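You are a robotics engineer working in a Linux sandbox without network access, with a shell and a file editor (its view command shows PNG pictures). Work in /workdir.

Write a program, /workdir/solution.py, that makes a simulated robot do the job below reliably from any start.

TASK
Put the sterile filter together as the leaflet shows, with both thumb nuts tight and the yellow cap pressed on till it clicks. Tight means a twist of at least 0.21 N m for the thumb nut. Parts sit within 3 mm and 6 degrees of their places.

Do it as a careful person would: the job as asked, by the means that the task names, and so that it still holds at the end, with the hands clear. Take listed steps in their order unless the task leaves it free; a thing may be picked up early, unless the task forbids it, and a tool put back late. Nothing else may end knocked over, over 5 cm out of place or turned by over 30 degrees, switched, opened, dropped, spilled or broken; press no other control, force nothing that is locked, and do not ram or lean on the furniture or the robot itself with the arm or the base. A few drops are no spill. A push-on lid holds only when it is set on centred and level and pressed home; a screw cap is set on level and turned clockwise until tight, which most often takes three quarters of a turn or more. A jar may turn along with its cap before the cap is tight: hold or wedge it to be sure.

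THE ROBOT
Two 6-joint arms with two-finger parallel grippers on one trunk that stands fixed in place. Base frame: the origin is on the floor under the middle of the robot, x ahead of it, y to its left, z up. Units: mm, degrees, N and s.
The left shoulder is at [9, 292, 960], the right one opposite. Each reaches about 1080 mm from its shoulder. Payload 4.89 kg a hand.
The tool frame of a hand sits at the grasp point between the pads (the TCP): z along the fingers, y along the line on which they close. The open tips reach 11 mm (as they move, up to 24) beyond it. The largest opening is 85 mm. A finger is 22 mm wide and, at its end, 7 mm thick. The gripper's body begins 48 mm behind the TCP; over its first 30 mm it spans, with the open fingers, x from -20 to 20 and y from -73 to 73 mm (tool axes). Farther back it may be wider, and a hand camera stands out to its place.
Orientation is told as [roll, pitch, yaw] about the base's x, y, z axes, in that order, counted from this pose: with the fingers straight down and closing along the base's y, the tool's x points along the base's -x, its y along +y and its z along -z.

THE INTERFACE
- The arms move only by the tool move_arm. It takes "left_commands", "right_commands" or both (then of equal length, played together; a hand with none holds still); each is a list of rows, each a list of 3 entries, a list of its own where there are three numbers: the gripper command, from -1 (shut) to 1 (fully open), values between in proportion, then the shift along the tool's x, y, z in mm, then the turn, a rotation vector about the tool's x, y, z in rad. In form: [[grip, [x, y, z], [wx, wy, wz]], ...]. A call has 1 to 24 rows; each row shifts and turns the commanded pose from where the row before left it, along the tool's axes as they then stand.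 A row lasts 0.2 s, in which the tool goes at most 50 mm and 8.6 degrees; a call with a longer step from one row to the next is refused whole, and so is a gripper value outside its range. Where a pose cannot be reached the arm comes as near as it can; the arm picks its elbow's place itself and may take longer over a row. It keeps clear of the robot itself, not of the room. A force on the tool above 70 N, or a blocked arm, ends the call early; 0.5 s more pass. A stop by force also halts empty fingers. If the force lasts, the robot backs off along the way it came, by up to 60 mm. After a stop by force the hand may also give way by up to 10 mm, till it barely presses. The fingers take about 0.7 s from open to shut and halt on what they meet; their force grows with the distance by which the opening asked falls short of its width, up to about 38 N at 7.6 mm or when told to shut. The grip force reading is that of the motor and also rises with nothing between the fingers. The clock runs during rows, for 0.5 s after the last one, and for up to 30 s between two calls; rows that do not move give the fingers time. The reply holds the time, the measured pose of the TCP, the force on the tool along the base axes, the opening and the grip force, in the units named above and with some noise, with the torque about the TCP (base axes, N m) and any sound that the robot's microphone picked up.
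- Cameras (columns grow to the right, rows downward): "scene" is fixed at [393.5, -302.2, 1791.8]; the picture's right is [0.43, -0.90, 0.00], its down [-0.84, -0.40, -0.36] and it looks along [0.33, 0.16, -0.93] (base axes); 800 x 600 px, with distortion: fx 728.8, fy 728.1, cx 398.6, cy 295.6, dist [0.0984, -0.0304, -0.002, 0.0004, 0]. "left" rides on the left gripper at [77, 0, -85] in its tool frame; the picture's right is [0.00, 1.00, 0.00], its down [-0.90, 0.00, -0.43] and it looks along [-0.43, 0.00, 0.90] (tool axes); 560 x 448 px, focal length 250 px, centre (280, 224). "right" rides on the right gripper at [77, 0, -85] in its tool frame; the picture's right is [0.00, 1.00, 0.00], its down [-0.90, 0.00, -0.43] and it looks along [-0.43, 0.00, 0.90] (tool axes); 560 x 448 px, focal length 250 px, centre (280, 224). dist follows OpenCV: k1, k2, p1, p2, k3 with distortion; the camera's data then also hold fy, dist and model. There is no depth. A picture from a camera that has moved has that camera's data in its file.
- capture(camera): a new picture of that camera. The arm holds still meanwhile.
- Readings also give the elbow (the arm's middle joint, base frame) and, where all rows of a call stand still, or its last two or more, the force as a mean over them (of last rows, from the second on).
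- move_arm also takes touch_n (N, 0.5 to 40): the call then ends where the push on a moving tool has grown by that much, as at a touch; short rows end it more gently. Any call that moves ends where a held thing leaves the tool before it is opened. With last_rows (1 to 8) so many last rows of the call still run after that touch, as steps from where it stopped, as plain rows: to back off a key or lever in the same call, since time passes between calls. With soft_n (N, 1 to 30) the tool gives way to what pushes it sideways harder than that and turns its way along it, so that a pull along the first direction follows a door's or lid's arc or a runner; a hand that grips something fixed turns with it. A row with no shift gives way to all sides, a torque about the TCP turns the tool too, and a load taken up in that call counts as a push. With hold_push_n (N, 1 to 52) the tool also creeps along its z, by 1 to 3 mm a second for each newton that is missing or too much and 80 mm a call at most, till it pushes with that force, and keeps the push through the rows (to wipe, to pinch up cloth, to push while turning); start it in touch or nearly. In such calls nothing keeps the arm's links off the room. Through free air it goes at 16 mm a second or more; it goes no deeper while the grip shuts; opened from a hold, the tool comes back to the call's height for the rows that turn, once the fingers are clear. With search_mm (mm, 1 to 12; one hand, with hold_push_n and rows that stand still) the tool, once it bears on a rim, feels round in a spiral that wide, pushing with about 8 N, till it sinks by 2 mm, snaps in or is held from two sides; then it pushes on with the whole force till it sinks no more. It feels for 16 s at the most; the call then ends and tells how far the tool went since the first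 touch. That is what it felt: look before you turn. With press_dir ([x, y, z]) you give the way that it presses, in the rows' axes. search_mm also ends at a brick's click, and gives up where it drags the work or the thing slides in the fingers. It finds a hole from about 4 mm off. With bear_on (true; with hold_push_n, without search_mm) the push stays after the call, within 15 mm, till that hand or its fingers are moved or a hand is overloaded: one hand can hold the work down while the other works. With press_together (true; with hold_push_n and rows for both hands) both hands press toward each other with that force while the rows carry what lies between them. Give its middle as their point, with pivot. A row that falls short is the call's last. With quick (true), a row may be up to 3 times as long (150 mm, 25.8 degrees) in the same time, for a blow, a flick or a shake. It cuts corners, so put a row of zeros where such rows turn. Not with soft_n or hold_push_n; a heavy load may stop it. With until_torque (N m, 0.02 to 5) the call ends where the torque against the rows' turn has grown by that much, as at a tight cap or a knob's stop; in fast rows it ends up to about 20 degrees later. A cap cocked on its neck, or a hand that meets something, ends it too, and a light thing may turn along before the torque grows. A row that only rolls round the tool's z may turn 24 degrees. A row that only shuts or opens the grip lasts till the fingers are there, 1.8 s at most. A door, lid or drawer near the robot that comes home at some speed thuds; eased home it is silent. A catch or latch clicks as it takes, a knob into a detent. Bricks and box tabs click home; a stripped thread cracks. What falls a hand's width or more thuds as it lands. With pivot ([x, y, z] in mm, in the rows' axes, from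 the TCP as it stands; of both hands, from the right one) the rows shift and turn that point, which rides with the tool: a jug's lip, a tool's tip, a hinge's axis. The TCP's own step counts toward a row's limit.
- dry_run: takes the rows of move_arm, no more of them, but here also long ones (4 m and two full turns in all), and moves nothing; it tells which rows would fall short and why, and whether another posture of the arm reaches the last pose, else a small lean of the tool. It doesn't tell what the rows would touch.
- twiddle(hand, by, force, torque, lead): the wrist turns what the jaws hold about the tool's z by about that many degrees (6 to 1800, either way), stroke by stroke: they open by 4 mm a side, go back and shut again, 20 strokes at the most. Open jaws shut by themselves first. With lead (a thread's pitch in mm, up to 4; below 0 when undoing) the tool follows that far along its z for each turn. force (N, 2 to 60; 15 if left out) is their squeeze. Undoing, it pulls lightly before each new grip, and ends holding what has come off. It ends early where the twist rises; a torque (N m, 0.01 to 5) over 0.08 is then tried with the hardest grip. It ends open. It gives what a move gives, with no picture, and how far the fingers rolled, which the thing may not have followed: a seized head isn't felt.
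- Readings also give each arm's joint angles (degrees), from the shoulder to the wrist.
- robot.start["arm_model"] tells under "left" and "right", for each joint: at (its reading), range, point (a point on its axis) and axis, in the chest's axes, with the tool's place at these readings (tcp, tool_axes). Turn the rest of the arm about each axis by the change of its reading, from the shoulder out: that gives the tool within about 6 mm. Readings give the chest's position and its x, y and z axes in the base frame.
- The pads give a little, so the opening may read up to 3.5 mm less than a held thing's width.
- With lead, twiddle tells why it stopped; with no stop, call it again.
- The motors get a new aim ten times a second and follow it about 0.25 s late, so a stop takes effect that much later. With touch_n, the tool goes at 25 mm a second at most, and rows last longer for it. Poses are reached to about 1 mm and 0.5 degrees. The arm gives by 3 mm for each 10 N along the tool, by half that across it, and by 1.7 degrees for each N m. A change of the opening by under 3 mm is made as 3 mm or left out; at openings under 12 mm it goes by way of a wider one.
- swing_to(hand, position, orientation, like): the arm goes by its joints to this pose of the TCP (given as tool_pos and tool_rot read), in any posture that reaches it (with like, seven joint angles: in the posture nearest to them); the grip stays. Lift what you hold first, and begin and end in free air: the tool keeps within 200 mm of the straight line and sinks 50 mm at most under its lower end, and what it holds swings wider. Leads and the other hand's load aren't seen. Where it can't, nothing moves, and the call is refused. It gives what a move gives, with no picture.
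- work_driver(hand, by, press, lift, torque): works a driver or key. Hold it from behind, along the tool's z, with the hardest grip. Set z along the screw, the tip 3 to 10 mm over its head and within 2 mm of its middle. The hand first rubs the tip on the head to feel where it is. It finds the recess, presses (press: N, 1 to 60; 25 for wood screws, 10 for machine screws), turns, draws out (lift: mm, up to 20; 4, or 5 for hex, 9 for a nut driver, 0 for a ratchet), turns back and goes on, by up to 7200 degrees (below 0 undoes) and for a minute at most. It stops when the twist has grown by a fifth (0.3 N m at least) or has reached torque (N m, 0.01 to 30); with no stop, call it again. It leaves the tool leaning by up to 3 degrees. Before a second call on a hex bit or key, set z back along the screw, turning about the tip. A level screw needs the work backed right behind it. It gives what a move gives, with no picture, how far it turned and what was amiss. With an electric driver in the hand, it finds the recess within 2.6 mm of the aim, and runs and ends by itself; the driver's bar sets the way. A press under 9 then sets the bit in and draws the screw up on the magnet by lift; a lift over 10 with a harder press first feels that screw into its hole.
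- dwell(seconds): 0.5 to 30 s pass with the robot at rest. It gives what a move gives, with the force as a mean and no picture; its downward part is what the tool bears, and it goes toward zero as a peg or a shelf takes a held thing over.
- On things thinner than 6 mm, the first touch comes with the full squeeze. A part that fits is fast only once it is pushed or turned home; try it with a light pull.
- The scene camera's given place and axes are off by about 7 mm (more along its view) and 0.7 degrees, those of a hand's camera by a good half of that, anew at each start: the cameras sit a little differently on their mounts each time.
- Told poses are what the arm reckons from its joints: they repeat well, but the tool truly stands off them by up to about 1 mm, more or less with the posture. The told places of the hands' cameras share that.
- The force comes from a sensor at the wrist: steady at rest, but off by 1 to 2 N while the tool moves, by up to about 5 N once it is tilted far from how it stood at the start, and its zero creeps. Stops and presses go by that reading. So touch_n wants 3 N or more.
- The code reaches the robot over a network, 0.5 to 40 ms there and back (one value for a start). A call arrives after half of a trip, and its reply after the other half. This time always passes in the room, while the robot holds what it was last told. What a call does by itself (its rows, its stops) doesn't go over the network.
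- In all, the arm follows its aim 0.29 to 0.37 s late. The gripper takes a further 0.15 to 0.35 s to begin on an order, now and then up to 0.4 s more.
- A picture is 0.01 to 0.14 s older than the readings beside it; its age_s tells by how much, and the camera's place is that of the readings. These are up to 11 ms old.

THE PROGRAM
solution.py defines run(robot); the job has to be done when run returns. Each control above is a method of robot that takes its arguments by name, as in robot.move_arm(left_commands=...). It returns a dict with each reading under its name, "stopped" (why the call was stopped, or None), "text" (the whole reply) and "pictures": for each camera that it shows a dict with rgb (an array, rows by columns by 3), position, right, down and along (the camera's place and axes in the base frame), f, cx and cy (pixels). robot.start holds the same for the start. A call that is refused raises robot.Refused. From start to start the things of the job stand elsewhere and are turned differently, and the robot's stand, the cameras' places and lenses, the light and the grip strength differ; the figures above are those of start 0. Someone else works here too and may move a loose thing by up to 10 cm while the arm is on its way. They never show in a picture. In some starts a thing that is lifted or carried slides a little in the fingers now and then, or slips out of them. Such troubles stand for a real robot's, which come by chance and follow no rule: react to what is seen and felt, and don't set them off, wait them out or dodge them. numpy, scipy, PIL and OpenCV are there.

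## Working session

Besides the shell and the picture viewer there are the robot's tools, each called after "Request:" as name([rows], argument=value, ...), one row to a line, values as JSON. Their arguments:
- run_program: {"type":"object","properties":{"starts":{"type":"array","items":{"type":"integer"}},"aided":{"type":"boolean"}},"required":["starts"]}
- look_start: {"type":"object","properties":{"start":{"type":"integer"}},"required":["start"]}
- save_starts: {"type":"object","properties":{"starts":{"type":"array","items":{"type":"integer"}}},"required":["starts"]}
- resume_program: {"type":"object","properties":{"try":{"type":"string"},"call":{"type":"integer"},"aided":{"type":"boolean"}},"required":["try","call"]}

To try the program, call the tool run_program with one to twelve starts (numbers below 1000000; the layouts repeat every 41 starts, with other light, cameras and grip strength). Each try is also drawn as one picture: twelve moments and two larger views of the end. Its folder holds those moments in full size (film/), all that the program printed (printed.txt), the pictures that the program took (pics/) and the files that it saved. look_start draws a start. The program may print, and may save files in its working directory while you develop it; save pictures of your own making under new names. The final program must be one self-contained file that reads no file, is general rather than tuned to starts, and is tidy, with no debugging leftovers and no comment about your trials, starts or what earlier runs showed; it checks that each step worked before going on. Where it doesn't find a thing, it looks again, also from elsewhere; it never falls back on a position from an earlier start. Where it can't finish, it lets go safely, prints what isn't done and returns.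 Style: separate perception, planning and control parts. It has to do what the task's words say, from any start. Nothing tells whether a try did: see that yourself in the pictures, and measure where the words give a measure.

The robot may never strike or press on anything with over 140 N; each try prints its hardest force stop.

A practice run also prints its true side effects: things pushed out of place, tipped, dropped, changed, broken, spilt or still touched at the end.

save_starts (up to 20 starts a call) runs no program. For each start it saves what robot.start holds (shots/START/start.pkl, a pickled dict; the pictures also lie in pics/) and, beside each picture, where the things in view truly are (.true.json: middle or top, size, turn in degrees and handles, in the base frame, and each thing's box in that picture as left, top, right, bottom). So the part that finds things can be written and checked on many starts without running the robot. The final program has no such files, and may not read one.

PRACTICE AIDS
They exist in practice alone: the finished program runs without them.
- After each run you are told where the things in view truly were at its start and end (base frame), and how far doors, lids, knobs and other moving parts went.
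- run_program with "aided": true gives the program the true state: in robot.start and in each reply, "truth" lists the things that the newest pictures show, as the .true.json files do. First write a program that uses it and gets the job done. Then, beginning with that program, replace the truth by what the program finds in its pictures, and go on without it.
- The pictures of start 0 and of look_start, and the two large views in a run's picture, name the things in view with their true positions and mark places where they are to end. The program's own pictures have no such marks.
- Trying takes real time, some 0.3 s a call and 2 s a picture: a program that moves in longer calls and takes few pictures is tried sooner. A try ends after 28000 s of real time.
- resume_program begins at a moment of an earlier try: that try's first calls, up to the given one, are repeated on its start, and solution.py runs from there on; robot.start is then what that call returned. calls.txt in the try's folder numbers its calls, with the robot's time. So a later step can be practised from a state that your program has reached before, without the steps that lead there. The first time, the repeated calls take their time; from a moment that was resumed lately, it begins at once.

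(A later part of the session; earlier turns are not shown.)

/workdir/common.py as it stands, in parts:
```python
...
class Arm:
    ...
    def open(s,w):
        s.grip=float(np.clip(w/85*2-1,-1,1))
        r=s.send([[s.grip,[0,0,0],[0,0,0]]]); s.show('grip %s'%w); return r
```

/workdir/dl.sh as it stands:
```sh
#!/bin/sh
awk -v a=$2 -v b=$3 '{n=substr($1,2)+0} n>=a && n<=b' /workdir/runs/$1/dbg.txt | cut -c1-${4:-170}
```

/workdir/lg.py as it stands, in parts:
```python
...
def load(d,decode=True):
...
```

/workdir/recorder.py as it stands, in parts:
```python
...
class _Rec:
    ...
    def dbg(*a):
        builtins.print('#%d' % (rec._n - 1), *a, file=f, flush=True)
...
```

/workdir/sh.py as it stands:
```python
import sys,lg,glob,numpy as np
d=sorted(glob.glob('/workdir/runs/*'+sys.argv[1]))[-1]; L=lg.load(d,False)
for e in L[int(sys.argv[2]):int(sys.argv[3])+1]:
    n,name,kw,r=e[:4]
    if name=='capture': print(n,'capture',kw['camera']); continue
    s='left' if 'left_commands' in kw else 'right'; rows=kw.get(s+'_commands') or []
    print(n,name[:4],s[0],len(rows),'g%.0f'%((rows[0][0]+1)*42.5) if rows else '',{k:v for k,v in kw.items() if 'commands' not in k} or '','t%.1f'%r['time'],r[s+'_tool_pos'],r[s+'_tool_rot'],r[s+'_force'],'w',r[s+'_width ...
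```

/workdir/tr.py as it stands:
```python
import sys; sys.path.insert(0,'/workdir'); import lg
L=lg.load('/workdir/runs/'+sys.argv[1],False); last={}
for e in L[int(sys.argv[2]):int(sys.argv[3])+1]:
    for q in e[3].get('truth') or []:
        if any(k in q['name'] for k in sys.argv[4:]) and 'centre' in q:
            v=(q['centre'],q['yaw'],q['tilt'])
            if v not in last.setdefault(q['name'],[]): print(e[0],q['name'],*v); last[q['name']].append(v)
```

Request:
run_program(starts=[177,183,184,185,186,187], aided=true)

```text
start 177: the program ran to its end; ended at 1302 s after 738 calls; force stops 0; side effects: none; picture: runs/028_start177/film.png
truly, at the start (base frame, mm): filter base middle [778.0, -207.0, 813.0], turned -93.0 degrees; porous support disc middle [703.0, 77.0, 747.0], turned 37.0 degrees; membrane ring middle [906.0, 87.0, 747.0], turned 133.0 degrees; filter barrel middle [721.0, -20.0, 767.0], turned 26.0 degrees; stepped seal middle [678.0, -477.0, 747.0], turned 44.0 degrees; head plate middle [670.0, -217.0, 754.0], turned -92.0 degrees; thumb nut middle [725.0, -346.0, 748.0], turned -51.0 degrees; thumb nut middle [773.0, -461.0, 748.0], turned 100.0 degrees; inlet cap middle [807.0, -383.0, 749.0], turned 126.0 degrees
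truly, at the end (base frame, mm): filter base middle [778.0, -207.0, 813.0], turned -93.0 degrees; porous support disc middle [777.0, -207.0, 787.0], turned 80.0 degrees; membrane ring middle [777.0, -207.0, 795.0], turned 16.0 degrees; filter barrel middle [777.0, -207.0, 824.0], turned 98.0 degrees; stepped seal middle [776.0, -207.0, 855.0], turned -117.0 degrees; head plate middle [778.0, -191.0, 892.0], turned 87.0 degrees; thumb nut middle [725.0, -346.0, 748.0], turned -51.0 degrees; thumb nut middle [773.0, -461.0, 748.0], turned 100.0 degrees; inlet cap middle [807.0, -383.0, 749.0], turned 126.0 degrees; pump leaflet middle [719.0, 510.0, 873.0], turned -90.0 degrees
#54 Trying again: SABOTAGE support disc 0.83
#165 Trying again: SABOTAGE membrane ring 0.13
#262 Trying again: SABOTAGE barrel 0.11
#368 Trying again: SABOTAGE seal 0.63
#475 Trying again: SABOTAGE head plate 0.90
#501 Trying again: the base could not be measured
#525 Trying again: the base could not be measured
#549 Trying again: the base could not be measured
#569 Trying again: the base could not be measured
#593 Trying again: the base could not be measured
#617 Trying again: the base could not be measured
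#641 Trying again: the base could not be measured
#665 Trying again: the base could not be measured
#689 Trying again: the base could not be measured
#713 Trying again: the base could not be measured
#737 Trying again: the base could not be measured
#737 Stopped because a step has failed again and again. Not done: head plate, thumb nut, thumb nut, cap

start 183: the program ran to its end; ended at 813 s after 445 calls; force stops 0; side effects: none; picture: runs/028_start183/film.png
truly, at the start (base frame, mm): filter base middle [766.0, -181.0, 813.0], turned -82.0 degrees; porous support disc middle [727.0, -321.0, 747.0], turned 5.0 degrees; membrane ring middle [679.0, 0.0, 747.0], turned 60.0 degrees; filter barrel middle [774.0, 6.0, 767.0], turned -32.0 degrees; stepped seal middle [763.0, -435.0, 747.0], turned -115.0 degrees; head plate middle [627.0, -261.0, 754.0], turned 76.0 degrees; thumb nut middle [667.0, -449.0, 748.0], turned 138.0 degrees; thumb nut middle [659.0, -579.0, 748.0], turned -2.0 degrees; inlet cap middle [657.0, -380.0, 749.0], turned 55.0 degrees; track shoe middle [446.0, 301.0, 768.0], turned -95.0 degrees
truly, at the end (base frame, mm): filter base middle [766.0, -181.0, 813.0], turned -82.0 degrees; porous support disc middle [764.0, -181.0, 787.0], turned 138.0 degrees; membrane ring middle [764.0, -182.0, 795.0], turned -66.0 degrees; filter barrel middle [764.0, -182.0, 824.0], turned 25.0 degrees; stepped seal middle [764.0, -181.0, 855.0], turned -158.0 degrees; head plate middle [765.0, -181.0, 877.0], turned 98.0 degrees; thumb nut middle [830.0, -216.0, 756.0], turned -110.0 degrees; thumb nut middle [659.0, -579.0, 748.0], turned -2.0 degrees; inlet cap middle [657.0, -380.0, 749.0], turned 55.0 degrees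; pump leaflet middle [669.0, 510.0, 873.0], turned -90.0 degrees
#52 Trying again: SABOTAGE support disc 0.48
#120 Trying again: SABOTAGE membrane ring 0.44
#212 Trying again: stopped in row 6 (right hand): the held thing left the tool; the commanded pose is now the measured one
#288 Trying again: SABOTAGE seal 0.73
#411 Trying again: SABOTAGE thumb nut 0.10
#444 HOPELESS the thumb nut lies where no hand can grip it
#444 HOPELESS the thumb nut lies where no hand can grip it
#444 HOPELESS the thumb nut lies where no hand can grip it
#444 HOPELESS the thumb nut lies where no hand can grip it
#444 The filter is assembled.

start 184: the program ran to its end; ended at 2514 s after 1202 calls; force stops 0; side effects: none; picture: runs/028_start184/film.png
truly, at the start (base frame, mm): filter base middle [810.0, -161.0, 813.0], turned -88.0 degrees; porous support disc middle [696.0, 141.0, 747.0], turned -49.0 degrees; membrane ring middle [689.0, -57.0, 747.0], turned -140.0 degrees; filter barrel middle [805.0, 82.0, 767.0], turned -168.0 degrees; stepped seal middle [972.0, -434.0, 747.0], turned -101.0 degrees; head plate middle [669.0, -194.0, 754.0], turned -101.0 degrees; thumb nut middle [701.0, -511.0, 748.0], turned -160.0 degrees; thumb nut middle [675.0, -377.0, 748.0], turned 48.0 degrees; inlet cap middle [766.0, -322.0, 749.0], turned 42.0 degrees; door middle [50.0, -622.0, 999.0], turned to 0.0 degrees (shut 0.0, open 100.0); track shoe middle [495.0, 351.0, 768.0], turned -95.0 degrees; retaining cap middle [390.0, 345.0, 747.0], turned 90.0 degrees
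truly, at the end (base frame, mm): filter base middle [810.0, -161.0, 813.0], turned -89.0 degrees; porous support disc middle [808.0, -161.0, 787.0], turned -116.0 degrees; membrane ring middle [808.0, -160.0, 795.0], turned -100.0 degrees; filter barrel middle [808.0, -160.0, 824.0], turned -107.0 degrees; stepped seal middle [808.0, -160.0, 855.0], turned -142.0 degrees; head plate middle [809.0, -161.0, 877.0], turned -88.0 degrees; thumb nut middle [807.0, -101.0, 881.0], turned 103.0 degrees; thumb nut middle [810.0, -221.0, 881.0], turned 101.0 degrees; track shoe middle [495.0, 351.0, 768.0], turned -95.0 degrees; track shoe middle [494.0, 429.0, 768.0], turned -86.0 degrees; retaining cap middle [390.0, 345.0, 747.0], turned 90.0 degrees; pump drive middle [465.0, 560.0, 811.0], turned -90.0 degrees; pump leaflet middle [718.0, 560.0, 873.0], turned -90.0 degrees
truly, parts that move: door turns from 0 (shut) to 100 (open) degrees: 0 at the start, 0 to 0 on the way, 0 at the end
#52 Trying again: SABOTAGE support disc 0.10
#94 Trying again: the support disc could not be gripped
#162 Trying again: SABOTAGE membrane ring 0.14
#260 Trying again: SABOTAGE barrel 0.76
#386 Trying again: SABOTAGE seal 0.87
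#509 Trying again: SABOTAGE thumb nut 0.76
#631 Trying again: SABOTAGE thumb nut 0.01
#772 Trying again: SABOTAGE cap 0.31
#811 Trying again: the cap could not be gripped
#850 Trying again: the cap could not be gripped
#889 Trying again: the cap could not be gripped
#928 Trying again: the cap could not be gripped
#967 Trying again: the cap could not be gripped
#1006 Trying again: the cap could not be gripped
#1045 Trying again: the cap could not be gripped
#1083 Trying again: the cap could not be gripped
#1122 Trying again: the cap could not be gripped
#1161 Trying again: the cap could not be gripped
#1200 Trying again: the cap could not be gripped
#1200 HOPELESS a step has failed again and again
#1200 The filter is assembled.

start 185: the program ran to its end; ended at 878 s after 477 calls; force stops 0; side effects: none; picture: runs/028_start185/film.png
truly, at the start (base frame, mm): filter base middle [866.0, -211.0, 813.0], turned -94.0 degrees; porous support disc middle [781.0, 14.0, 747.0], turned 107.0 degrees; membrane ring middle [769.0, -69.0, 747.0], turned -86.0 degrees; filter barrel middle [875.0, -8.0, 767.0], turned 28.0 degrees; stepped seal middle [946.0, -544.0, 747.0], turned 38.0 degrees; head plate middle [752.0, -191.0, 754.0], turned -93.0 degrees; thumb nut middle [859.0, -340.0, 748.0], turned 35.0 degrees; thumb nut middle [681.0, -264.0, 748.0], turned 16.0 degrees; inlet cap middle [719.0, -393.0, 749.0], turned -122.0 degrees; track shoe middle [545.0, 301.0, 768.0], turned -95.0 degrees; door middle [100.0, -672.0, 999.0], turned to 0.0 degrees (shut 0.0, open 100.0); retaining cap middle [440.0, 295.0, 747.0], turned 90.0 degrees
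truly, at the end (base frame, mm): filter base middle [866.0, -211.0, 813.0], turned -94.0 degrees; porous support disc middle [866.0, -212.0, 787.0], turned -26.0 degrees; membrane ring middle [865.0, -211.0, 795.0], turned -8.0 degrees; filter barrel middle [865.0, -212.0, 824.0], turned 70.0 degrees; stepped seal middle [865.0, -211.0, 855.0], turned 73.0 degrees; head plate middle [865.0, -212.0, 877.0], turned -94.0 degrees; thumb nut middle [938.0, -277.0, 754.0], turned -91.0 degrees; thumb nut middle [681.0, -264.0, 748.0], turned 16.0 degrees; inlet cap middle [719.0, -393.0, 749.0], turned -122.0 degrees; pump leaflet middle [769.0, 510.0, 873.0], turned -90.0 degrees
truly, parts that move: door turns from 0 (shut) to 100 (open) degrees: 0 at the start, 0 to 0 on the way, 0 at the end
#53 Trying again: SABOTAGE support disc 0.46
#150 Trying again: SABOTAGE membrane ring 0.42
#291 Trying again: SABOTAGE seal 0.52
#390 Trying again: SABOTAGE head plate 0.01
#441 Trying again: SABOTAGE thumb nut 0.46
#476 HOPELESS the thumb nut lies where no hand can grip it
#476 HOPELESS the thumb nut lies where no hand can grip it
#476 HOPELESS the thumb nut lies where no hand can grip it
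#476 HOPELESS the thumb nut lies where no hand can grip it
#476 The filter is assembled.

start 186: the program ran to its end; ended at 1567 s after 765 calls; force stops 0; side effects: none; picture: runs/028_start186/film.png
truly, at the start (base frame, mm): filter base middle [891.0, -159.0, 813.0], turned -174.0 degrees; porous support disc middle [928.0, 27.0, 747.0], turned 2.0 degrees; membrane ring middle [712.0, -61.0, 747.0], turned 62.0 degrees; filter barrel middle [790.0, 30.0, 767.0], turned -86.0 degrees; stepped seal middle [922.0, -314.0, 747.0], turned 34.0 degrees; head plate middle [757.0, -218.0, 754.0], turned -91.0 degrees; thumb nut middle [823.0, -525.0, 748.0], turned 44.0 degrees; thumb nut middle [943.0, -555.0, 748.0], turned -116.0 degrees; inlet cap middle [767.0, -418.0, 749.0], turned 70.0 degrees; door middle [150.0, -672.0, 999.0], turned to 0.0 degrees (shut 0.0, open 100.0); track shoe middle [595.0, 301.0, 768.0], turned -95.0 degrees; retaining cap middle [490.0, 295.0, 747.0], turned 90.0 degrees
truly, at the end (base frame, mm): filter base middle [834.0, -166.0, 813.0], turned -173.0 degrees; porous support disc middle [834.0, -165.0, 787.0], turned 30.0 degrees; membrane ring middle [834.0, -164.0, 795.0], turned -17.0 degrees; filter barrel middle [834.0, -164.0, 824.0], turned -119.0 degrees; stepped seal middle [834.0, -164.0, 855.0], turned 12.0 degrees; head plate middle [834.0, -165.0, 877.0], turned 8.0 degrees; thumb nut middle [774.0, -172.0, 881.0], turned -175.0 degrees; inlet cap middle [767.0, -418.0, 749.0], turned 70.0 degrees; retaining cap middle [490.0, 295.0, 747.0], turned 90.0 degrees; track shoe middle [595.0, 301.0, 768.0], turned -95.0 degrees
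truly, parts that move: door turns from 0 (shut) to 100 (open) degrees: 0 at the start, 0 to 0 on the way, 0 at the end
#91 Trying again: SABOTAGE support disc 0.06
#164 Trying again: SABOTAGE membrane ring 0.94
#278 Trying again: SABOTAGE seal 0.96
#328 Trying again: SABOTAGE head plate 0.42
#355 Trying again: the head plate could not be gripped
#379 Trying again: the head plate could not be gripped
#401 Trying again: the head plate could not be gripped
#484 Trying again: SABOTAGE thumb nut 0.41
#632 Trying again: SABOTAGE thumb nut 0.14
#668 Trying again: the right hand finds no free way
#673 Trying again: the right hand finds no free way
#677 Trying again: the right hand finds no free way
#681 Trying again: the right hand finds no free way
#685 Trying again: the right hand finds no free way
#689 Trying again: the right hand finds no free way
#693 Trying again: the right hand finds no free way
#697 Trying again: the right hand finds no free way
#701 Trying again: the right hand finds no free way
#705 Trying again: the right hand finds no free way
#709 Trying again: the right hand finds no free way
#709 HOPELESS a step has failed again and again
#719 Trying again: the right hand finds no free way
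#724 Trying again: the right hand finds no free way
#728 Trying again: the right hand finds no free way
#732 Trying again: the right hand finds no free way
#736 Trying again: the right hand finds no free way
#740 Trying again: the right hand finds no free way
#744 Trying again: the right hand finds no free way
#748 Trying again: the right hand finds no free way
#752 Trying again: the right hand finds no free way
#756 Trying again: the right hand finds no free way
#760 Trying again: the right hand finds no free way
#764 Trying again: the right hand finds no free way
#764 HOPELESS a step has failed again and again
#764 The filter is assembled.

start 187: the program ran to its end; ended at 6289 s after 3385 calls; force stops 0; side effects: fh cap on the floor; picture: runs/028_start187/film.png
truly, at the start (base frame, mm): filter base middle [750.0, -293.0, 813.0], turned -83.0 degrees; porous support disc middle [635.0, -109.0, 747.0], turned -137.0 degrees; membrane ring middle [849.0, 48.0, 747.0], turned 40.0 degrees; filter barrel middle [674.0, -6.0, 767.0], turned -144.0 degrees; stepped seal middle [763.0, -454.0, 747.0], turned 0.0 degrees; head plate middle [626.0, -247.0, 754.0], turned -103.0 degrees; thumb nut middle [704.0, -110.0, 748.0], turned -91.0 degrees; thumb nut middle [904.0, -569.0, 748.0], turned -120.0 degrees; inlet cap middle [701.0, -520.0, 749.0], turned -103.0 degrees; track shoe middle [446.0, 251.0, 768.0], turned -95.0 degrees; filter leaflet middle [947.0, -267.0, 873.0], turned -90.0 degrees
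truly, at the end (base frame, mm): filter base middle [750.0, -293.0, 813.0], turned -83.0 degrees; membrane ring middle [749.0, -294.0, 795.0], turned -20.0 degrees; filter barrel middle [748.0, -293.0, 824.0], turned 161.0 degrees; stepped seal middle [748.0, -294.0, 855.0], turned 0.0 degrees; head plate middle [705.0, -515.0, 754.0], turned 114.0 degrees; thumb nut middle [704.0, -110.0, 748.0], turned -91.0 degrees; thumb nut middle [904.0, -569.0, 748.0], turned -120.0 degrees; pump leaflet middle [669.0, 460.0, 873.0], turned -90.0 degrees
#54 Trying again: SABOTAGE support disc 0.99
#115 Trying again: SABOTAGE membrane ring 0.18
#213 Trying again: SABOTAGE barrel 0.05
#289 Trying again: SABOTAGE seal 0.31
#388 Trying again: SABOTAGE head plate 0.48
#705 Trying again: the head plate could not be stood within reach
#976 Trying again: the head plate could not be stood within reach
#1242 Trying again: the head plate could not be stood within reach
#1507 Trying again: the head plate could not be stood within reach
#1774 Trying again: the head plate could not be stood within reach
#2039 Trying again: the head plate could not be stood within reach
#2309 Trying again: the head plate could not be stood within reach
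#2582 Trying again: the head plate could not be stood within reach
#2854 Trying again: the head plate could not be stood within reach
#3115 Trying again: the head plate could not be stood within reach
#3384 Trying again: the head plate could not be stood within reach
#3384 Stopped because a step has failed again and again. Not done: head plate, thumb nut, thumb nut, cap
```

```bash
cd /workdir && cat drops.py; for r in 020 022 023 024 025 026 027 028; do python3 drops.py $r; done 2>&1 | cut -c1-200
```

```text
import sys,glob; sys.path.insert(0,'/workdir'); import lg, numpy as np
P=('porous support disc','membrane ring','filter barrel','stepped seal','head plate','thumb nut','inlet cap')
for d in sorted(sum((glob.glob('/workdir/runs/%s*'%a) for a in sys.argv[1:]),[])):
    ns=[int(l.split()[0][1:]) for l in open(d+'/dbg.txt') if 'left the tool' in l]
    if not ns: continue
    L=lg.load(d,False); front=float([l for l in open(d+'/dbg.txt') if ' table ' in l][0].split('[')[1].split()[0])
    for n in ns:
        side='left' if 'left_commands' in L[n][2] else 'right'; a,b=(np.array(L[k][3][side+'_tool_pos']) for k in (max(k for k in range(n) if L[k][1]=='move_arm'),n))
        T=lambda k:[q for q in L[k][3].get('truth') or [] if q['name'] in P]
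        k0=max(k for k in range(n) if L[k][1]=='move_arm'); q=min(T(k0),key=lambda q:np.linalg.norm(q['centre']-a)); others=[r['centre'] for r in T(k0) if r['name']==q['name'] and r is not q and r['centre']!=q['centre']]
        e=[r for k in range(n,min(n+14,len(L))) for r in T(k) if r['name']==q['name'] and r['centre'] not in others]
        print(d[-12:],n,q['name'].split()[-1],a.round().astype(int),b.round().astype(int),'->',e and (e[-1]['centre'],e[-1]['tilt'],round(np.linalg.norm((e[-1]['centre']-b)[:2]))),'front',front)
/022_start84 402 nut [ 877 -340  784] [ 877 -340  804] -> ([905.0, -307.0, 748.0], 180, 43) front 660.0
023_start103 213 plate [ 765 -177  780] [ 764 -177  921] -> ([534.0, -149.0, 14.0], 0, 232) front 660.0
023_start108 156 seal [ 789 -466  783] [ 800 -375  784] -> ([791.0, -449.0, 747.0], 0, 75) front 664.0
023_start108 295 nut [742 -22 786] [841 -58 786] -> ([792.0, -25.0, 748.0], 0, 59) front 664.0
023_start108 344 nut [856 -62 785] [856 -63 921] -> ([922.0, -102.0, 748.0], 0, 77) front 664.0
/023_start84 368 plate [ 760 -472  779] [ 767 -447  778] -> ([765.0, -454.0, 754.0], 0, 7) front 660.0
024_start103 224 plate [ 766 -177  780] [ 766 -176  917] -> ([763.0, -177.0, 754.0], 0, 3) front 660.0
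024_start125 70 ring [ 754 -105  780] [ 779 -184  780] -> ([771.0, -160.0, 747.0], 0, 25) front 664.0
024_start125 194 plate [ 761 -473  780] [ 772 -446  781] -> ([768.0, -451.0, 754.0], 0, 6) front 664.0
024_start126 426 nut [ 837 -335  786] [ 756 -211  785] -> ([764.0, -215.0, 748.0], 0, 9) front 612.0
024_start127 227 nut [ 905 -516  785] [ 781 -403  805] -> ([802.0, -422.0, 748.0], 0, 28) front 660.0
/024_start84 160 plate [ 765 -447  798] [ 766 -379  799] -> ([766.0, -437.0, 754.0], 0, 58) front 660.0
/024_start84 279 nut [ 705 -352  784] [799 -50 785] -> ([796.0, -73.0, 748.0], 0, 23) front 660.0
025_start140 65 disc [ 789 -201  809] [718 -59 809] -> ([718.0, -95.0, 753.0], 15, 36) front 660.0
025_start142 199 plate [ 734 -319  799] [ 787 -346  780] -> ([771.0, -333.0, 762.0], 6, 21) front 564.0
025_start142 361 cap [ 658 -380  786] [ 810 -367  786] -> ([773.0, -370.0, 749.0], 0, 37) front 564.0
027_start177 345 barrel [ 693 -112  862] [ 731 -155  862] -> ([684.0, -189.0, 778.0], 91, 58) front 612.0
027_start183 387 nut [ 667 -450  768] [ 667 -449  786] -> ([664.0, -450.0, 748.0], 0, 3) front 560.0
028_start183 212 barrel [774   7 799] [684 -44 798] -> ([753.0, -8.0, 767.0], 0, 78) front 560.0
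```

```bash
cd /workdir && ./dl.sh 028_start187 380 560 200; python3 tr.py 028_start187 380 560 plate; python3 tr.py 028_start187 380 3400 inlet
```

```text
#380 pose head plate 1 [ 626.05 -245.81  744.5 ] [ 0.02 -0.01  1.  ] 0.87 1.00 True
#380 held head plate [0.37 0.09 0.3 ] True
#381 way [[626, -245, 779, 77, 0], [672, -421, 799, 97, 0], [769, -457, 799, 97, 0], [769, -457, 779, 97, 0], [769, -457, 919, 97, 0], [748, -292, 919, 97, 0]]
#385 pose head plate 1 [ 769.   -458.56  763.16] [-0. -0.  1.] 0.79 1.00 True
#385 held head plate [ 0.06 -0.14 -0.16] True
#388 Trying again: SABOTAGE head plate 0.48
#394 filter [ 748.26 -292.62] 96.96 0.99 0.67 [0.14 0.1  0.11]
#416 filter [ 748.55 -292.57] 97.06 0.99 0.68 [0.14 0.09 0.1 ]
#428 blob head plate [ 688.  -472.   763.7] 0.57
#428 blob head plate [ 720.  -556.   757.7] 0.56
#440 pose head plate 5 [ 703.34 -512.2   762.54] [-0.  0.  1.] 0.85 1.00 True
#440 noted head plate [-212.4    71.85 -105.15] 0.2 17.7 False True
#445 gripped right [ 703.34 -512.2   778.51  -69.76    0.  ] 0 56.1 29.1
#461 pose head plate 5 [ 704.55 -515.22  762.47] [0. 0. 1.] 0.86 1.00 True
#461 noted head plate [-215.55   71.02 -105.23] 0.1 17.6 False True
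#471 gripped right [ 704.55 -515.22  778.43  -69.8     0.  ] 0 56.1 28.7
#487 pose head plate 5 [ 705.02 -515.06  762.56] [0. 0. 1.] 0.86 1.00 True
#487 noted head plate [-215.45   70.52 -105.14] 0.1 17.7 False True
#494 gripped right [ 705.03 -515.06  778.52  -69.87    0.  ] 0 56.1 28.6
#510 pose head plate 5 [ 704.7  -514.83  762.37] [0. 0. 1.] 0.86 1.00 True
#510 noted head plate [-215.17   70.81 -105.32] 0.1 17.5 False True
#515 gripped right [ 704.7  -514.82  778.34  -69.36    0.  ] 0 56.1 28.4
#531 pose head plate 5 [ 705.61 -514.97  762.65] [0. 0. 1.] 0.85 1.00 True
#531 noted head plate [-215.43   69.93 -105.05] 0.1 17.8 False True
#537 gripped right [ 705.62 -514.97  778.61  -69.84    0.  ] 0 56.1 28.8
#553 pose head plate 5 [ 705.02 -515.21  762.51] [0. 0. 1.] 0.86 1.00 True
#553 noted head plate [-215.59   70.54 -105.18] 0.2 17.6 False True
#558 gripped right [ 705.03 -515.2   778.48  -69.78    0.  ] 0 56.1 28.9
380 head plate [626.0, -247.0, 754.0] -103.0 0
381 head plate [625.0, -247.0, 772.0] -103.0 0
382 head plate [671.0, -422.0, 792.0] -84.0 0
383 head plate [769.0, -458.0, 792.0] -83.0 0
384 head plate [769.0, -459.0, 773.0] -83.0 0
386 head plate [769.0, -458.0, 912.0] -83.0 0
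387 head plate [760.0, -381.0, 912.0] -84.0 1
388 head plate [707.0, -517.0, 755.0] 116.0 175
389 head plate [703.0, -513.0, 754.0] 110.0 179
390 head plate [703.0, -513.0, 754.0] 110.0 180
446 head plate [703.0, -512.0, 771.0] 111.0 180
447 head plate [704.0, -516.0, 755.0] 110.0 180
448 head plate [704.0, -516.0, 754.0] 110.0 180
472 head plate [704.0, -517.0, 772.0] 110.0 180
474 head plate [704.0, -516.0, 754.0] 110.0 179
475 head plate [705.0, -516.0, 754.0] 110.0 180
495 head plate [705.0, -516.0, 771.0] 110.0 180
496 head plate [704.0, -516.0, 754.0] 111.0 179
498 head plate [704.0, -516.0, 754.0] 111.0 180
516 head plate [704.0, -516.0, 773.0] 111.0 180
517 head plate [705.0, -516.0, 755.0] 110.0 180
538 head plate [705.0, -516.0, 771.0] 110.0 179
559 head plate [705.0, -516.0, 772.0] 110.0 180
380 inlet cap [701.0, -520.0, 749.0] -103.0 0
388 inlet cap [619.0, -545.0, 749.0] -139.0 0
389 inlet cap [-177.0, -412.0, 17.0] 147.0 113
390 inlet cap [-315.0, -575.0, 10.0] 70.0 90
```

```bash
cd /workdir && echo 186; ./dl.sh 028_start186 320 410 200;  python3 tr.py 028_start186 325 420 plate; ./dl.sh 028_start186 625 680 200; python3 tr.py 028_start186 630 680 thumb base; echo 184;  ./dl.sh 028_start184 765 852 200; python3 tr.py 028_start184 765 1200 inlet base; python3 sh.py 028_start184 803 812
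```

```text
186
#321 gripped right [ 837.54 -382.85  760.83  -45.35    0.  ] 0.0 56.0 32.5
#322 pose head plate 1 [ 837.47 -382.82  743.63] [-0.    0.01  1.  ] 0.88 1.00 True
#322 held head plate [-0.02 -0.07  1.23] True
#323 way [[837, -382, 779, -46, 0], [902, -255, 779, 7, 0], [902, -255, 920, 7, 0], [833, -165, 920, 7, 0]]
#325 pose head plate 1 [ 902.01 -255.33  762.64] [-0. -0.  1.] 0.74 1.00 True
#325 held head plate [-0.02  0.02 -0.61] True
#328 Trying again: SABOTAGE head plate 0.42
#334 filter [ 834.06 -164.26] 7.18 0.92 0.62 [0.11 0.11 0.11]
#340 filter [ 833.97 -164.71] 7.35 1.00 0.42 [0.12 0.11 0.11]
#340 pose seal 2 [ 834.39 -164.59  854.11] [-0.    0.02  1.  ] 0.73 1.00 True
#340 noted seal [ 0.42  0.21 -1.75] 0.6 106.7 True False
#344 take head plate right [ 836.04 -253.46  781.56   70.     -6.  ] 27 [ 836.69 -251.66] None
#353 gripped right [ 836.11 -253.11  781.56   75.     -6.  ] 0 21.6 39.9
#355 Trying again: the head plate could not be gripped
#360 filter [ 833.44 -164.15] 7.10 0.83 0.68 [0.14 0.12 0.12]
#366 filter [ 833.9  -164.88] 7.27 1.00 0.43 [0.13 0.11 0.11]
#366 pose seal 2 [ 834.26 -164.49  854.68] [-0.    0.01  1.  ] 0.75 1.00 True
#366 noted seal [ 0.4   0.4  -1.18] 0.2 107.6 True False
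#370 take head plate right [ 835.96 -253.83  781.56   70.     -6.  ] 27 [ 836.61 -252.04] None
#377 gripped right [ 835.6  -253.89  781.56   70.     -6.  ] 0 20.7 39.8
#379 Trying again: the head plate could not be gripped
#384 filter [ 833.25 -164.16] 7.14 0.87 0.68 [0.14 0.11 0.12]
#390 filter [ 833.91 -164.66] 7.39 1.00 0.42 [0.12 0.11 0.11]
#390 pose seal 2 [ 834.19 -164.13  855.04] [ 0.01 -0.    1.  ] 0.76 1.00 True
#390 noted seal [ 0.38  0.46 -0.82] 0.2 108.0 True False
#394 take head plate right [ 836.24 -253.32  781.63   65.     -3.  ] 27 [ 836.64 -252.46] [ 834.97 -249.56]
#397 take head plate right [ 835.3  -251.44  781.56  100.     -6.  ] 27 [ 834.97 -249.56] [ 837.66 -249.47]
#399 gripped right [ 837.99 -251.36  781.56  100.     -6.  ] 0 21.6 38.5
#401 Trying again: the head plate could not be gripped
#406 filter [ 833.43 -164.27] 7.23 0.88 0.70 [0.13 0.1  0.11]
325 head plate [902.0, -256.0, 772.0] 7.0 0
326 head plate [902.0, -256.0, 912.0] 7.0 0
327 head plate [873.0, -218.0, 912.0] 7.0 0
328 head plate [836.0, -252.0, 762.0] -2.0 15
329 head plate [837.0, -251.0, 762.0] -2.0 12
349 head plate [837.0, -251.0, 761.0] -2.0 12
350 head plate [837.0, -252.0, 761.0] -2.0 12
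353 head plate [836.0, -252.0, 761.0] -1.0 12
375 head plate [837.0, -252.0, 762.0] -1.0 11
377 head plate [837.0, -252.0, 762.0] -1.0 10
378 head plate [837.0, -252.0, 761.0] -1.0 12
379 head plate [837.0, -253.0, 761.0] -1.0 12
398 head plate [837.0, -252.0, 761.0] -1.0 11
399 head plate [838.0, -252.0, 761.0] -1.0 12
400 head plate [839.0, -252.0, 761.0] 0.0 11
401 head plate [839.0, -252.0, 761.0] -1.0 13
#625 gripped right [ 916.96 -462.66  767.28    0.      0.  ] 0.0 30.0 32.8
#626 pose thumb nut 1 [ 916.14 -462.24  749.69] [ 0. -0.  1.] 0.55 0.89 True
#626 held thumb nut [ 0.    0.   -1.33] True
#627 way [[916, -462, 786, 0, 0], [922, -229, 786, 77, 0], [922, -229, 926, 77, 0], [893, -157, 926, 77, 0]]
#629 pose thumb nut 1 [ 922.07 -229.53  767.46] [-0.  0.  1.] 0.58 0.94 True
#629 held thumb nut [-0.   -0.01 -0.15] True
#632 Trying again: SABOTAGE thumb nut 0.14
#638 filter [ 833.35 -164.45] 7.20 1.00 0.43 [0.18 0.13 0.15]
#641 filter [ 833.27 -164.4 ] 7.29 1.00 0.43 [0.18 0.13 0.15]
#653 blob thumb nut [ 952.   -160.    748.86] 0.32
#653 blob thumb nut [ 928.   -204.    904.86] 0.26
#667 pose thumb nut 5 [ 947.46 -154.38  747.66] [ 0.03  0.01 -1.  ] 0.58 0.93 True
#667 pose thumb nut 5 [ 947.44 -154.38  747.62] [ 0.02  0.01 -1.  ] 0.58 0.93 True
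#667 noted thumb nut [  54.72   -4.49 -149.24] 0.4 -0.6 False True
#668 Trying again: the right hand finds no free way
#672 filter [ 833.39 -164.55] 7.19 0.98 0.43 [0.18 0.13 0.15]
#673 Trying again: the right hand finds no free way
#676 filter [ 833.23 -164.53] 7.31 0.98 0.43 [0.19 0.13 0.15]
#677 Trying again: the right hand finds no free way
#680 filter [ 833.24 -164.42] 7.21 1.00 0.43 [0.18 0.13 0.15]
630 filter base [834.0, -166.0, 813.0] -173.0 0
630 thumb nut [774.0, -172.0, 881.0] -172.0 0
630 thumb nut [923.0, -229.0, 908.0] -38.0 1
631 thumb nut [918.0, -219.0, 907.0] -38.0 1
632 thumb nut [948.0, -155.0, 748.0] -165.0 180
184
#765 pose cap 1 [ 765.53 -322.69  746.94] [0. 0. 1.] 0.56 1.00 True
#765 held cap [ 0.   -0.    0.48] True
#766 way [[766, -323, 785, 0, 0], [883, -317, 785, 22, 0], [891, -240, 785, 22, 0], [891, -240, 930, 22, 0], [809, -161, 930, 22, 0]]
#769 pose cap 1 [ 891.05 -239.62  765.78] [-0.    0.01  1.  ] 0.47 1.00 True
#769 held cap [-0.    0.   -0.47] True
#772 Trying again: SABOTAGE cap 0.31
#778 filter [ 808.6  -161.37] 91.28 1.00 0.44 [0.18 0.12 0.14]
#781 filter [ 808.54 -161.32] 91.32 1.00 0.44 [0.18 0.12 0.14]
#793 blob cap [ 880.   -224.    748.86] 0.50
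#793 blob cap [ 868.   -224.    790.86] 0.43
#793 blob cap [ 848.   -212.    892.86] 0.41
#806 pose cap 5 [ 878.54 -219.76  747.69] [-0.02  0.02 -1.  ] 0.65 1.00 True
#806 pose cap 5 [ 878.56 -219.82  747.78] [-0.02  0.02 -1.  ] 0.65 1.00 True
#806 noted cap [ -59.95  -68.53 -157.08] 0.2 -0.3 False True
#811 Trying again: the cap could not be gripped
#816 filter [ 808.98 -161.38] 91.29 0.99 0.45 [0.17 0.1  0.11]
#819 filter [ 809.05 -161.41] 91.32 1.00 0.45 [0.16 0.1  0.11]
#831 blob cap [ 876.   -224.    754.86] 0.47
#831 blob cap [ 852.   -212.    880.86] 0.41
#831 blob cap [ 868.   -224.    790.86] 0.40
#844 pose cap 5 [ 878.54 -219.74  747.52] [-0.02  0.02 -1.  ] 0.64 1.00 True
#844 pose cap 5 [ 878.51 -219.7   747.52] [-0.02  0.02 -1.  ] 0.64 1.00 True
#844 noted cap [ -59.67  -67.92 -157.33] 0.3 -0.6 False True
#850 Trying again: the cap could not be gripped
765 filter base [810.0, -161.0, 813.0] -89.0 0
765 inlet cap [766.0, -322.0, 749.0] 42.0 0
766 inlet cap [765.0, -323.0, 768.0] 42.0 1
767 inlet cap [882.0, -317.0, 768.0] 64.0 0
768 inlet cap [891.0, -239.0, 768.0] 64.0 0
770 inlet cap [891.0, -240.0, 913.0] 64.0 1
771 inlet cap [866.0, -215.0, 912.0] 64.0 0
772 inlet cap [879.0, -220.0, 749.0] 99.0 180
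803 move r 15 g85  t1757.0 [879.6, -273.0, 878.9] [0.0, 0.1, 89.8] [-0.9, 0.3, 1.2] w 84.8 0.1  
804 capture right
805 move r 12 g85  t1760.1 [880.1, -220.5, 838.0] [0.4, 0.0, 160.1] [-0.6, 0.3, 0.4] w 84.8 0.1  
806 capture right
807 move r 1 g28  t1766.4 [880.2, -220.6, 838.1] [0.4, 0.0, 160.1] [-0.8, 0.3, 0.4] w 27.9 0.0  
808 move r 17 g28  t1770.4 [851.2, -266.5, 807.1] [0.2, -45.1, 60.2] [-2.3, 0.5, 1.6] w 27.9 0.1  
809 move r 12 g28 {'touch_n': 7} t1773.1 [866.1, -242.0, 779.3] [0.2, -45.2, 59.7] [-2.1, 0.4, 2.6] w 27.9 0.1 row 11 (right hand): the force on the tool changed by as much as 
810 move r 5 g28  t1774.7 [865.9, -241.8, 780.6] [-0.4, -44.9, 60.1] [-1.9, 0.4, 1.8] w 27.9 0.0  
811 move r 5 g28  t1776.3 [851.4, -265.8, 806.6] [-0.4, -44.9, 60.0] [-1.5, 1.1, 1.8] w 27.9 0.0  
812 move r 10 g28  t1779.1 [684.5, -299.6, 953.3] [0.2, -12.1, 30.1] [-1.0, 1.1, 0.8] w 27.9 0.0  
```

```bash
cd /workdir && echo 177; ./dl.sh 028_start177 468 526 200; echo 183; ./dl.sh 028_start183 405 445 200; echo 185; ./dl.sh 028_start185 435 477 200; grep -h " table " runs/028_start18[3-6]/dbg.txt | cut -c1-80
```

```text
177
#468 way [[671, -156, 778, 89, 0], [671, 6, 778, -93, 0], [786, -41, 778, -93, 0], [786, -41, 919, -93, 0], [777, -207, 919, -93, 0]]
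#472 pose head plate 1 [786.19 -40.47 761.61] [0. 0. 1.] 0.92 1.00 True
#472 held head plate [-0.08  0.07  0.29] True
#475 Trying again: SABOTAGE head plate 0.90
#481 filter [ 773.43 -207.72] 89.14 0.47 0.63 [0.43 0.13 0.15]
#487 filter [ 777.29 -206.94] 86.76 0.37 0.53 [0.22 0.15 0.18]
#493 filter [ 777.3  -206.99] 86.67 0.36 0.53 [0.22 0.15 0.17]
#499 filter [ 777.4  -207.33] 86.70 0.37 0.53 [0.22 0.15 0.17]
#501 Trying again: the base could not be measured
#505 filter [ 777.28 -207.22] 86.58 0.38 0.53 [0.21 0.15 0.17]
#511 filter [ 777.19 -207.1 ] 86.69 0.37 0.53 [0.22 0.15 0.17]
#517 filter [ 777.36 -207.03] 86.79 0.38 0.52 [0.22 0.15 0.17]
#523 filter [ 777.33 -207.04] 86.82 0.36 0.54 [0.21 0.15 0.17]
#525 Trying again: the base could not be measured
183
#405 pose thumb nut 1 [ 666.63 -448.96  749.1 ] [-0.  0.  1.] 0.50 0.90 True
#405 held thumb nut [-0.01  0.01 -0.62] True
#406 way [[666, -449, 785, 0, 0], [801, -310, 785, -22, 0], [801, -310, 927, -22, 0], [772, -241, 927, -22, 0]]
#408 pose thumb nut 1 [ 800.73 -308.94  766.12] [0.   0.01 1.  ] 0.51 0.93 True
#408 held thumb nut [-0.   -0.    0.13] True
#411 Trying again: SABOTAGE thumb nut 0.10
#417 filter [ 763.89 -181.1 ] 97.81 1.00 0.43 [0.18 0.12 0.14]
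#420 filter [ 764.   -181.19] 97.87 1.00 0.42 [0.18 0.12 0.14]
#432 blob thumb nut [ 828.   -220.    773.07] 0.41
#432 blob thumb nut [ 804.   -232.    881.07] 0.37
#432 blob thumb nut [ 816.   -224.    833.07] 0.35
#444 pose thumb nut 5 [ 829.63 -215.32  755.96] [-0.66 -0.09 -0.74] 0.46 0.99 True
#444 pose thumb nut 5 [ 829.6  -215.28  755.92] [-0.67 -0.08 -0.74] 0.46 0.99 True
#444 noted thumb nut [  17.33  -54.95 -139.09] 10.1 -0.1 False True
#444 HOPELESS the thumb nut lies where no hand can grip it
#444 HOPELESS the thumb nut lies where no hand can grip it
#444 HOPELESS the thumb nut lies where no hand can grip it
#444 HOPELESS the thumb nut lies where no hand can grip it
#444 The filter is assembled.
185
#435 way [[859, -340, 786, 45, 0], [895, -334, 786, 71, 0], [912, -330, 786, 71, 0], [912, -330, 927, 71, 0], [861, -271, 927, 71, 0]]
#438 pose thumb nut 1 [ 912.13 -330.24  766.82] [-0.  0.  1.] 0.61 0.91 True
#438 held thumb nut [ 0.  -0.   0.1] True
#441 Trying again: SABOTAGE thumb nut 0.46
#447 filter [ 865.25 -211.51] 85.84 1.00 0.43 [0.18 0.12 0.14]
#450 filter [ 865.22 -211.56] 85.80 1.00 0.43 [0.18 0.12 0.14]
#462 blob thumb nut [ 944.   -276.    749.13] 0.65
#462 blob thumb nut [ 920.   -280.    791.13] 0.45
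#462 blob thumb nut [ 912.   -272.    839.13] 0.38
#476 pose thumb nut 5 [ 937.87 -277.5   754.56] [-0.86 -0.03  0.52] 0.52 0.97 True
#476 pose thumb nut 5 [ 937.89 -277.55  754.63] [-0.86 -0.03  0.52] 0.52 0.97 True
#476 noted thumb nut [  -1.23  -70.5  -130.37] 12.9 -2.4 False True
#476 HOPELESS the thumb nut lies where no hand can grip it
#476 HOPELESS the thumb nut lies where no hand can grip it
#476 HOPELESS the thumb nut lies where no hand can grip it
#476 HOPELESS the thumb nut lies where no hand can grip it
#476 The filter is assembled.
#37 table [ 560. -632.] [1044.  176.] 740.0716486476696 [ 0.77  1.22  2.86  0.26
#37 table [ 612. -580.] [1092.  228.] 738.8550464819381 [-2.03 -0.03 -4.59  0.29
#37 table [ 660. -632.] [1144.  180.] 740.1306164815395 [-1.31  0.91  4.04 -0.02
#38 table [ 712. -628.] [1192.  180.] 739.8579263390407 [ 5.61  1.04 -2.02 -0.28
```

```bash
cd /workdir && cat > tmp/t34.py <<'E'
import sys,glob,re; sys.path.insert(0,'/workdir'); import lg, numpy as np
P=('porous support disc','membrane ring','filter barrel','stepped seal','head plate','thumb nut','inlet cap')
out=[]
for d in sorted(glob.glob('/workdir/runs/0[12]*')):
    try: lines=open(d+'/dbg.txt').read().splitlines()
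    except: continue
    ev=[(i,int(l.split()[0][1:])) for i,l in enumerate(lines) if 'left the tool' in l or 'SABOTAGE' in l]
    if not ev: continue
    L=lg.load(d,False)
    try: front=float([l for l in lines if ' table ' in l][0].split('[')[1].split()[0])
    except: continue
    for j,(i,n) in enumerate(ev):
        try:
            side='left' if 'left_commands' in L[n][2] else 'right'; b=np.array(L[n][3][side+'_tool_pos'])
            if b[2]<825: continue
            T=lambda k:[q for q in L[k][3].get('truth') or [] if q['name'] in P]
            k0=max(k for k in range(n) if L[k][1]=='move_arm'); a=np.array(L[k0][3][side+'_tool_pos']); q=min(T(k0),key=lambda q:np.linalg.norm(q['centre']-a)); others=[r['centre'] for k in range(max(0,k0-60),k0+1) for r in T(k) if r['name']==q['name'] and r['centre']!=q['centre']]
            e=[r for k in range(n,min(n+30,len(L))) for r in T(k) if r['name']==q['name'] and all(np.linalg.norm(np.subtract(r['centre'],o))>3 for o in others)]
            B=[r for k in range(n) for r in L[k][3].get('truth') or [] if r['name']=='filter base'][-1]
            seg=lines[i+1:ev[j+1][0] if j+1<len(ev) else None]
            bad=[l.split(' ',1)[1][:60] for l in seg if 'HOPELESS' in l or 'Stopped' in l][:1]
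            out.append((q['name'].split()[-1],d[-12:],n,'base',[int(B['centre'][0]),int(B['centre'][1]),int(B['yaw'])],'front',int(B['centre'][0]-front),'at',(b-B['centre'])[:2].round().astype(int).tolist(),'->',e and ((np.subtract(e[-1]['centre'],B['centre'])+(0,0,73)).astype(int).tolist(),e[-1]['tilt']),*bad))
        except Exception as x: print(d,n,repr(x))
for o in sorted(out,key=lambda o:o[:3]): print(*o)
E
python3 tmp/t34.py
```

```text
barrel /013_start13 102 base [778, -207, -93] front 170 at [-58, 187] -> ([-1, 0, 84], 0)
barrel 027_start168 253 base [863, -289, -95] front 203 at [-16, 17] -> ([-86, 102, 27], 180)
barrel 027_start170 235 base [808, -259, -88] front 200 at [-26, 0] -> ([-109, 2, 27], 180)
barrel 027_start175 229 base [767, -183, -84] front 203 at [-71, 30] -> ([-142, 18, 38], 91)
barrel 027_start177 275 base [778, -207, -93] front 166 at [-77, 84] -> ([-56, 130, 28], 90)
barrel 027_start177 345 base [778, -207, -93] front 166 at [-47, 52] -> ([-94, 18, 38], 91) Stopped because the barrel is not to be found. Not done: bar
barrel 028_start177 262 base [778, -207, -93] front 166 at [-76, 84] -> ([-63, 134, 28], 90)
barrel 028_start184 260 base [810, -161, -88] front 198 at [-23, 21] -> ([-139, 119, 27], 180)
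barrel 028_start187 213 base [750, -293, -83] front 190 at [73, 95] -> ([73, 94, 27], 0)
cap /021_start12 718 base [891, -184, -93] front 191 at [-42, 2] -> ([-697, 26, -731], 0) HOPELESS the cap is not to be found
cap 027_start168 973 base [863, -289, -95] front 203 at [55, -67] -> ([55, -67, 9], 0) HOPELESS the cap lies where no hand can grip it
cap 027_start180 738 base [813, -211, -80] front 201 at [28, 42] -> ([70, 56, 10], 90) HOPELESS the cap lies where no hand can grip it
cap 028_start184 772 base [810, -161, -89] front 198 at [57, -55] -> ([69, -59, 9], 180) HOPELESS a step has failed again and again
cap s/021_start3 687 base [793, -58, 93] front 185 at [30, -24] -> ([29, -24, 142], 0)
cap s/021_start6 625 base [808, -258, -88] front 200 at [-54, -2] -> ([-83, 21, 10], 90)
disc 027_start168 52 base [863, -289, -95] front 203 at [-37, 42] -> ([-42, 39, 22], 0)
nut /013_start60 192 base [766, -181, -82] front 210 at [-53, -187] -> ([246, 38, -725], 90)
nut /021_start12 507 base [891, -184, -93] front 191 at [-5, -61] -> ([-5, -60, 148], 0) HOPELESS a step has failed again and again
nut 023_start108 344 base [858, -197, -98] front 194 at [-2, 134] -> ([64, 95, 8], 0)
nut 027_start168 703 base [863, -289, -95] front 203 at [13, -74] -> ([47, -153, 15], 90)
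nut 027_start168 834 base [863, -289, -95] front 203 at [15, 88] -> ([-24, 205, 8], 180)
nut 027_start180 495 base [813, -211, -80] front 201 at [18, -77] -> ([56, -156, 8], 0)
nut 027_start180 585 base [813, -211, -80] front 201 at [2, 78] -> ([8, 110, 8], 180)
nut 027_start183 442 base [766, -181, -82] front 206 at [32, -122] -> ([59, 55, 15], 90) HOPELESS the thumb nut is not to be found
nut 028_start183 411 base [766, -181, -82] front 206 at [33, -123] -> ([64, -35, 16], 137) HOPELESS the thumb nut lies where no hand can grip it
nut 028_start184 509 base [810, -161, -88] front 198 at [16, -70] -> ([17, -69, 141], 0)
nut 028_start184 631 base [810, -161, -89] front 198 at [51, 117] -> ([47, 99, 8], 0)
nut 028_start185 441 base [866, -211, -94] front 206 at [22, -92] -> ([72, -66, 14], 60) HOPELESS the thumb nut lies where no hand can grip it
nut 028_start186 484 base [834, -167, -173] front 122 at [-24, -53] -> ([-19, -93, 8], 180)
nut 028_start186 632 base [834, -166, -173] front 122 at [84, -53] -> ([114, 11, 8], 180) HOPELESS a step has failed again and again
nut s/021_start3 415 base [793, -58, 93] front 185 at [0, -90] -> ([-2, -90, 16], 135)
nut s/021_start3 604 base [793, -58, 93] front 185 at [-8, 81] -> ([-19, 400, 10], 172) HOPELESS the thumb nut is not to be found
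nut s/021_start6 420 base [808, -258, -88] front 200 at [-2, -75] -> ([54, -246, 8], 0)
nut s/021_start6 520 base [808, -258, -88] front 200 at [-20, 116] -> ([-100, 36, 8], 0)
plate /013_start13 194 base [778, -207, -93] front 170 at [-2, 1] -> ([10, 0, 152], 50)
plate /013_start60 137 base [766, -181, -82] front 210 at [-108, -27] -> ([-40, -66, 190], 0)
plate 023_start103 213 base [866, -211, -94] front 206 at [-102, 34] -> ([-332, 62, -726], 0) Stopped because the head plate is not to be found. Not done:
plate 024_start103 224 base [866, -211, -94] front 206 at [-100, 35] -> ([-1, 0, 173], 1)
plate 027_start168 578 base [863, -289, -95] front 203 at [-14, 5] -> ([-76, 10, 22], 17)
plate 027_start170 453 base [808, -259, -88] front 200 at [-39, -10] -> ([-142, 19, 13], 143) Stopped because a step has failed again and again. Not done:
plate 027_start180 435 base [813, -211, -80] front 201 at [-92, -42] -> ([-116, -52, 14], 0)
plate 028_start177 475 base [778, -207, -93] front 166 at [0, 18] -> ([0, 16, 152], 12) Stopped because a step has failed again and again. Not done:
plate 028_start185 390 base [866, -211, -94] front 206 at [-101, 36] -> ([0, -1, 141], 0)
plate 028_start186 328 base [834, -167, -173] front 122 at [38, -50] -> ([2, -85, 21], 12)
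plate 028_start187 388 base [750, -293, -83] front 190 at [10, -86] -> ([-47, -220, 14], 180) Stopped because a step has failed again and again. Not done:
plate s/021_start6 370 base [808, -258, -88] front 200 at [-99, -31] -> ([-1, -1, 137], 0)
ring /021_start11 123 base [767, -183, -84] front 207 at [-29, 23] -> ([-33, 24, 40], 51) Stopped because the membrane ring lies where no hand can gri
ring /021_start12 197 base [891, -184, -93] front 191 at [-45, -39] -> ([-48, -39, 22], 0)
ring 027_start168 153 base [863, -289, -95] front 203 at [-29, 10] -> ([-79, 23, 15], 163)
ring 027_start170 129 base [808, -259, -88] front 200 at [-69, 16] -> ([-78, 14, 15], 16)
ring 027_start175 122 base [767, -183, -84] front 203 at [-35, 15] -> ([-66, -2, 17], 21)
ring 027_start177 171 base [778, -207, -93] front 166 at [-76, 82] -> ([-75, 83, 12], 11)
ring 027_start180 138 base [813, -211, -80] front 201 at [-61, 42] -> ([-70, 40, 18], 24)
ring 027_start183 146 base [766, -181, -82] front 206 at [-55, 21] -> ([-71, 5, 16], 20)
ring 028_start177 165 base [778, -207, -93] front 166 at [-76, 50] -> ([-76, 50, 19], 5)
ring 028_start183 120 base [766, -181, -82] front 206 at [-54, 6] -> ([-69, -1, 16], 21)
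ring 028_start184 162 base [810, -161, -88] front 198 at [-79, 41] -> ([-83, 43, 12], 11)
ring 028_start185 150 base [866, -211, -94] front 206 at [-49, 32] -> ([-65, 24, 20], 7)
ring 028_start186 164 base [834, -167, -173] front 122 at [0, 8] -> ([4, 36, 42], 53)
ring 028_start187 115 base [750, -293, -83] front 190 at [62, 81] -> ([66, 81, 15], 16)
ring s/021_start3 167 base [793, -58, 93] front 185 at [-28, 6] -> ([-88, 69, 7], 180)
ring s/021_start6 123 base [808, -258, -88] front 200 at [-39, 8] -> ([-68, 15, 16], 21)
seal /021_start12 361 base [891, -184, -93] front 191 at [-22, 95] -> ([-44, 43, 22], 180)
seal 027_start168 429 base [863, -289, -95] front 203 at [-64, 75] -> ([-48, 77, 19], 150)
seal 027_start170 345 base [808, -259, -88] front 200 at [-61, 14] -> ([-57, 23, 20], 43)
seal 027_start175 328 base [767, -183, -84] front 203 at [-34, -41] -> ([-27, -41, 36], 45) Stopped because the seal lies where no hand can grip it. Not
seal 027_start180 311 base [813, -211, -80] front 201 at [-41, -17] -> ([-75, -45, 12], 169)
seal 027_start183 269 base [766, -181, -82] front 206 at [-24, -10] -> ([-25, -10, 119], 0)
seal 028_start177 368 base [778, -207, -93] front 166 at [-33, 21] -> ([-59, 38, 21], 172)
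seal 028_start183 288 base [766, -181, -82] front 206 at [-24, -9] -> ([-25, -10, 119], 0)
seal 028_start184 386 base [810, -161, -88] front 198 at [-12, -4] -> ([-13, -3, 119], 0)
seal 028_start185 291 base [866, -211, -94] front 206 at [-50, -43] -> ([-50, -43, 22], 0)
seal 028_start186 278 base [834, -167, -173] front 122 at [1, -1] -> ([1, -1, 118], 6)
seal 028_start187 289 base [750, -293, -83] front 190 at [50, 66] -> ([40, 58, 22], 0)
seal s/021_start3 270 base [793, -58, 93] front 185 at [-49, -17] -> ([-95, -33, 7], 180)
seal s/021_start6 246 base [808, -258, -88] front 200 at [-81, 18] -> ([-94, -37, 7], 180)
```

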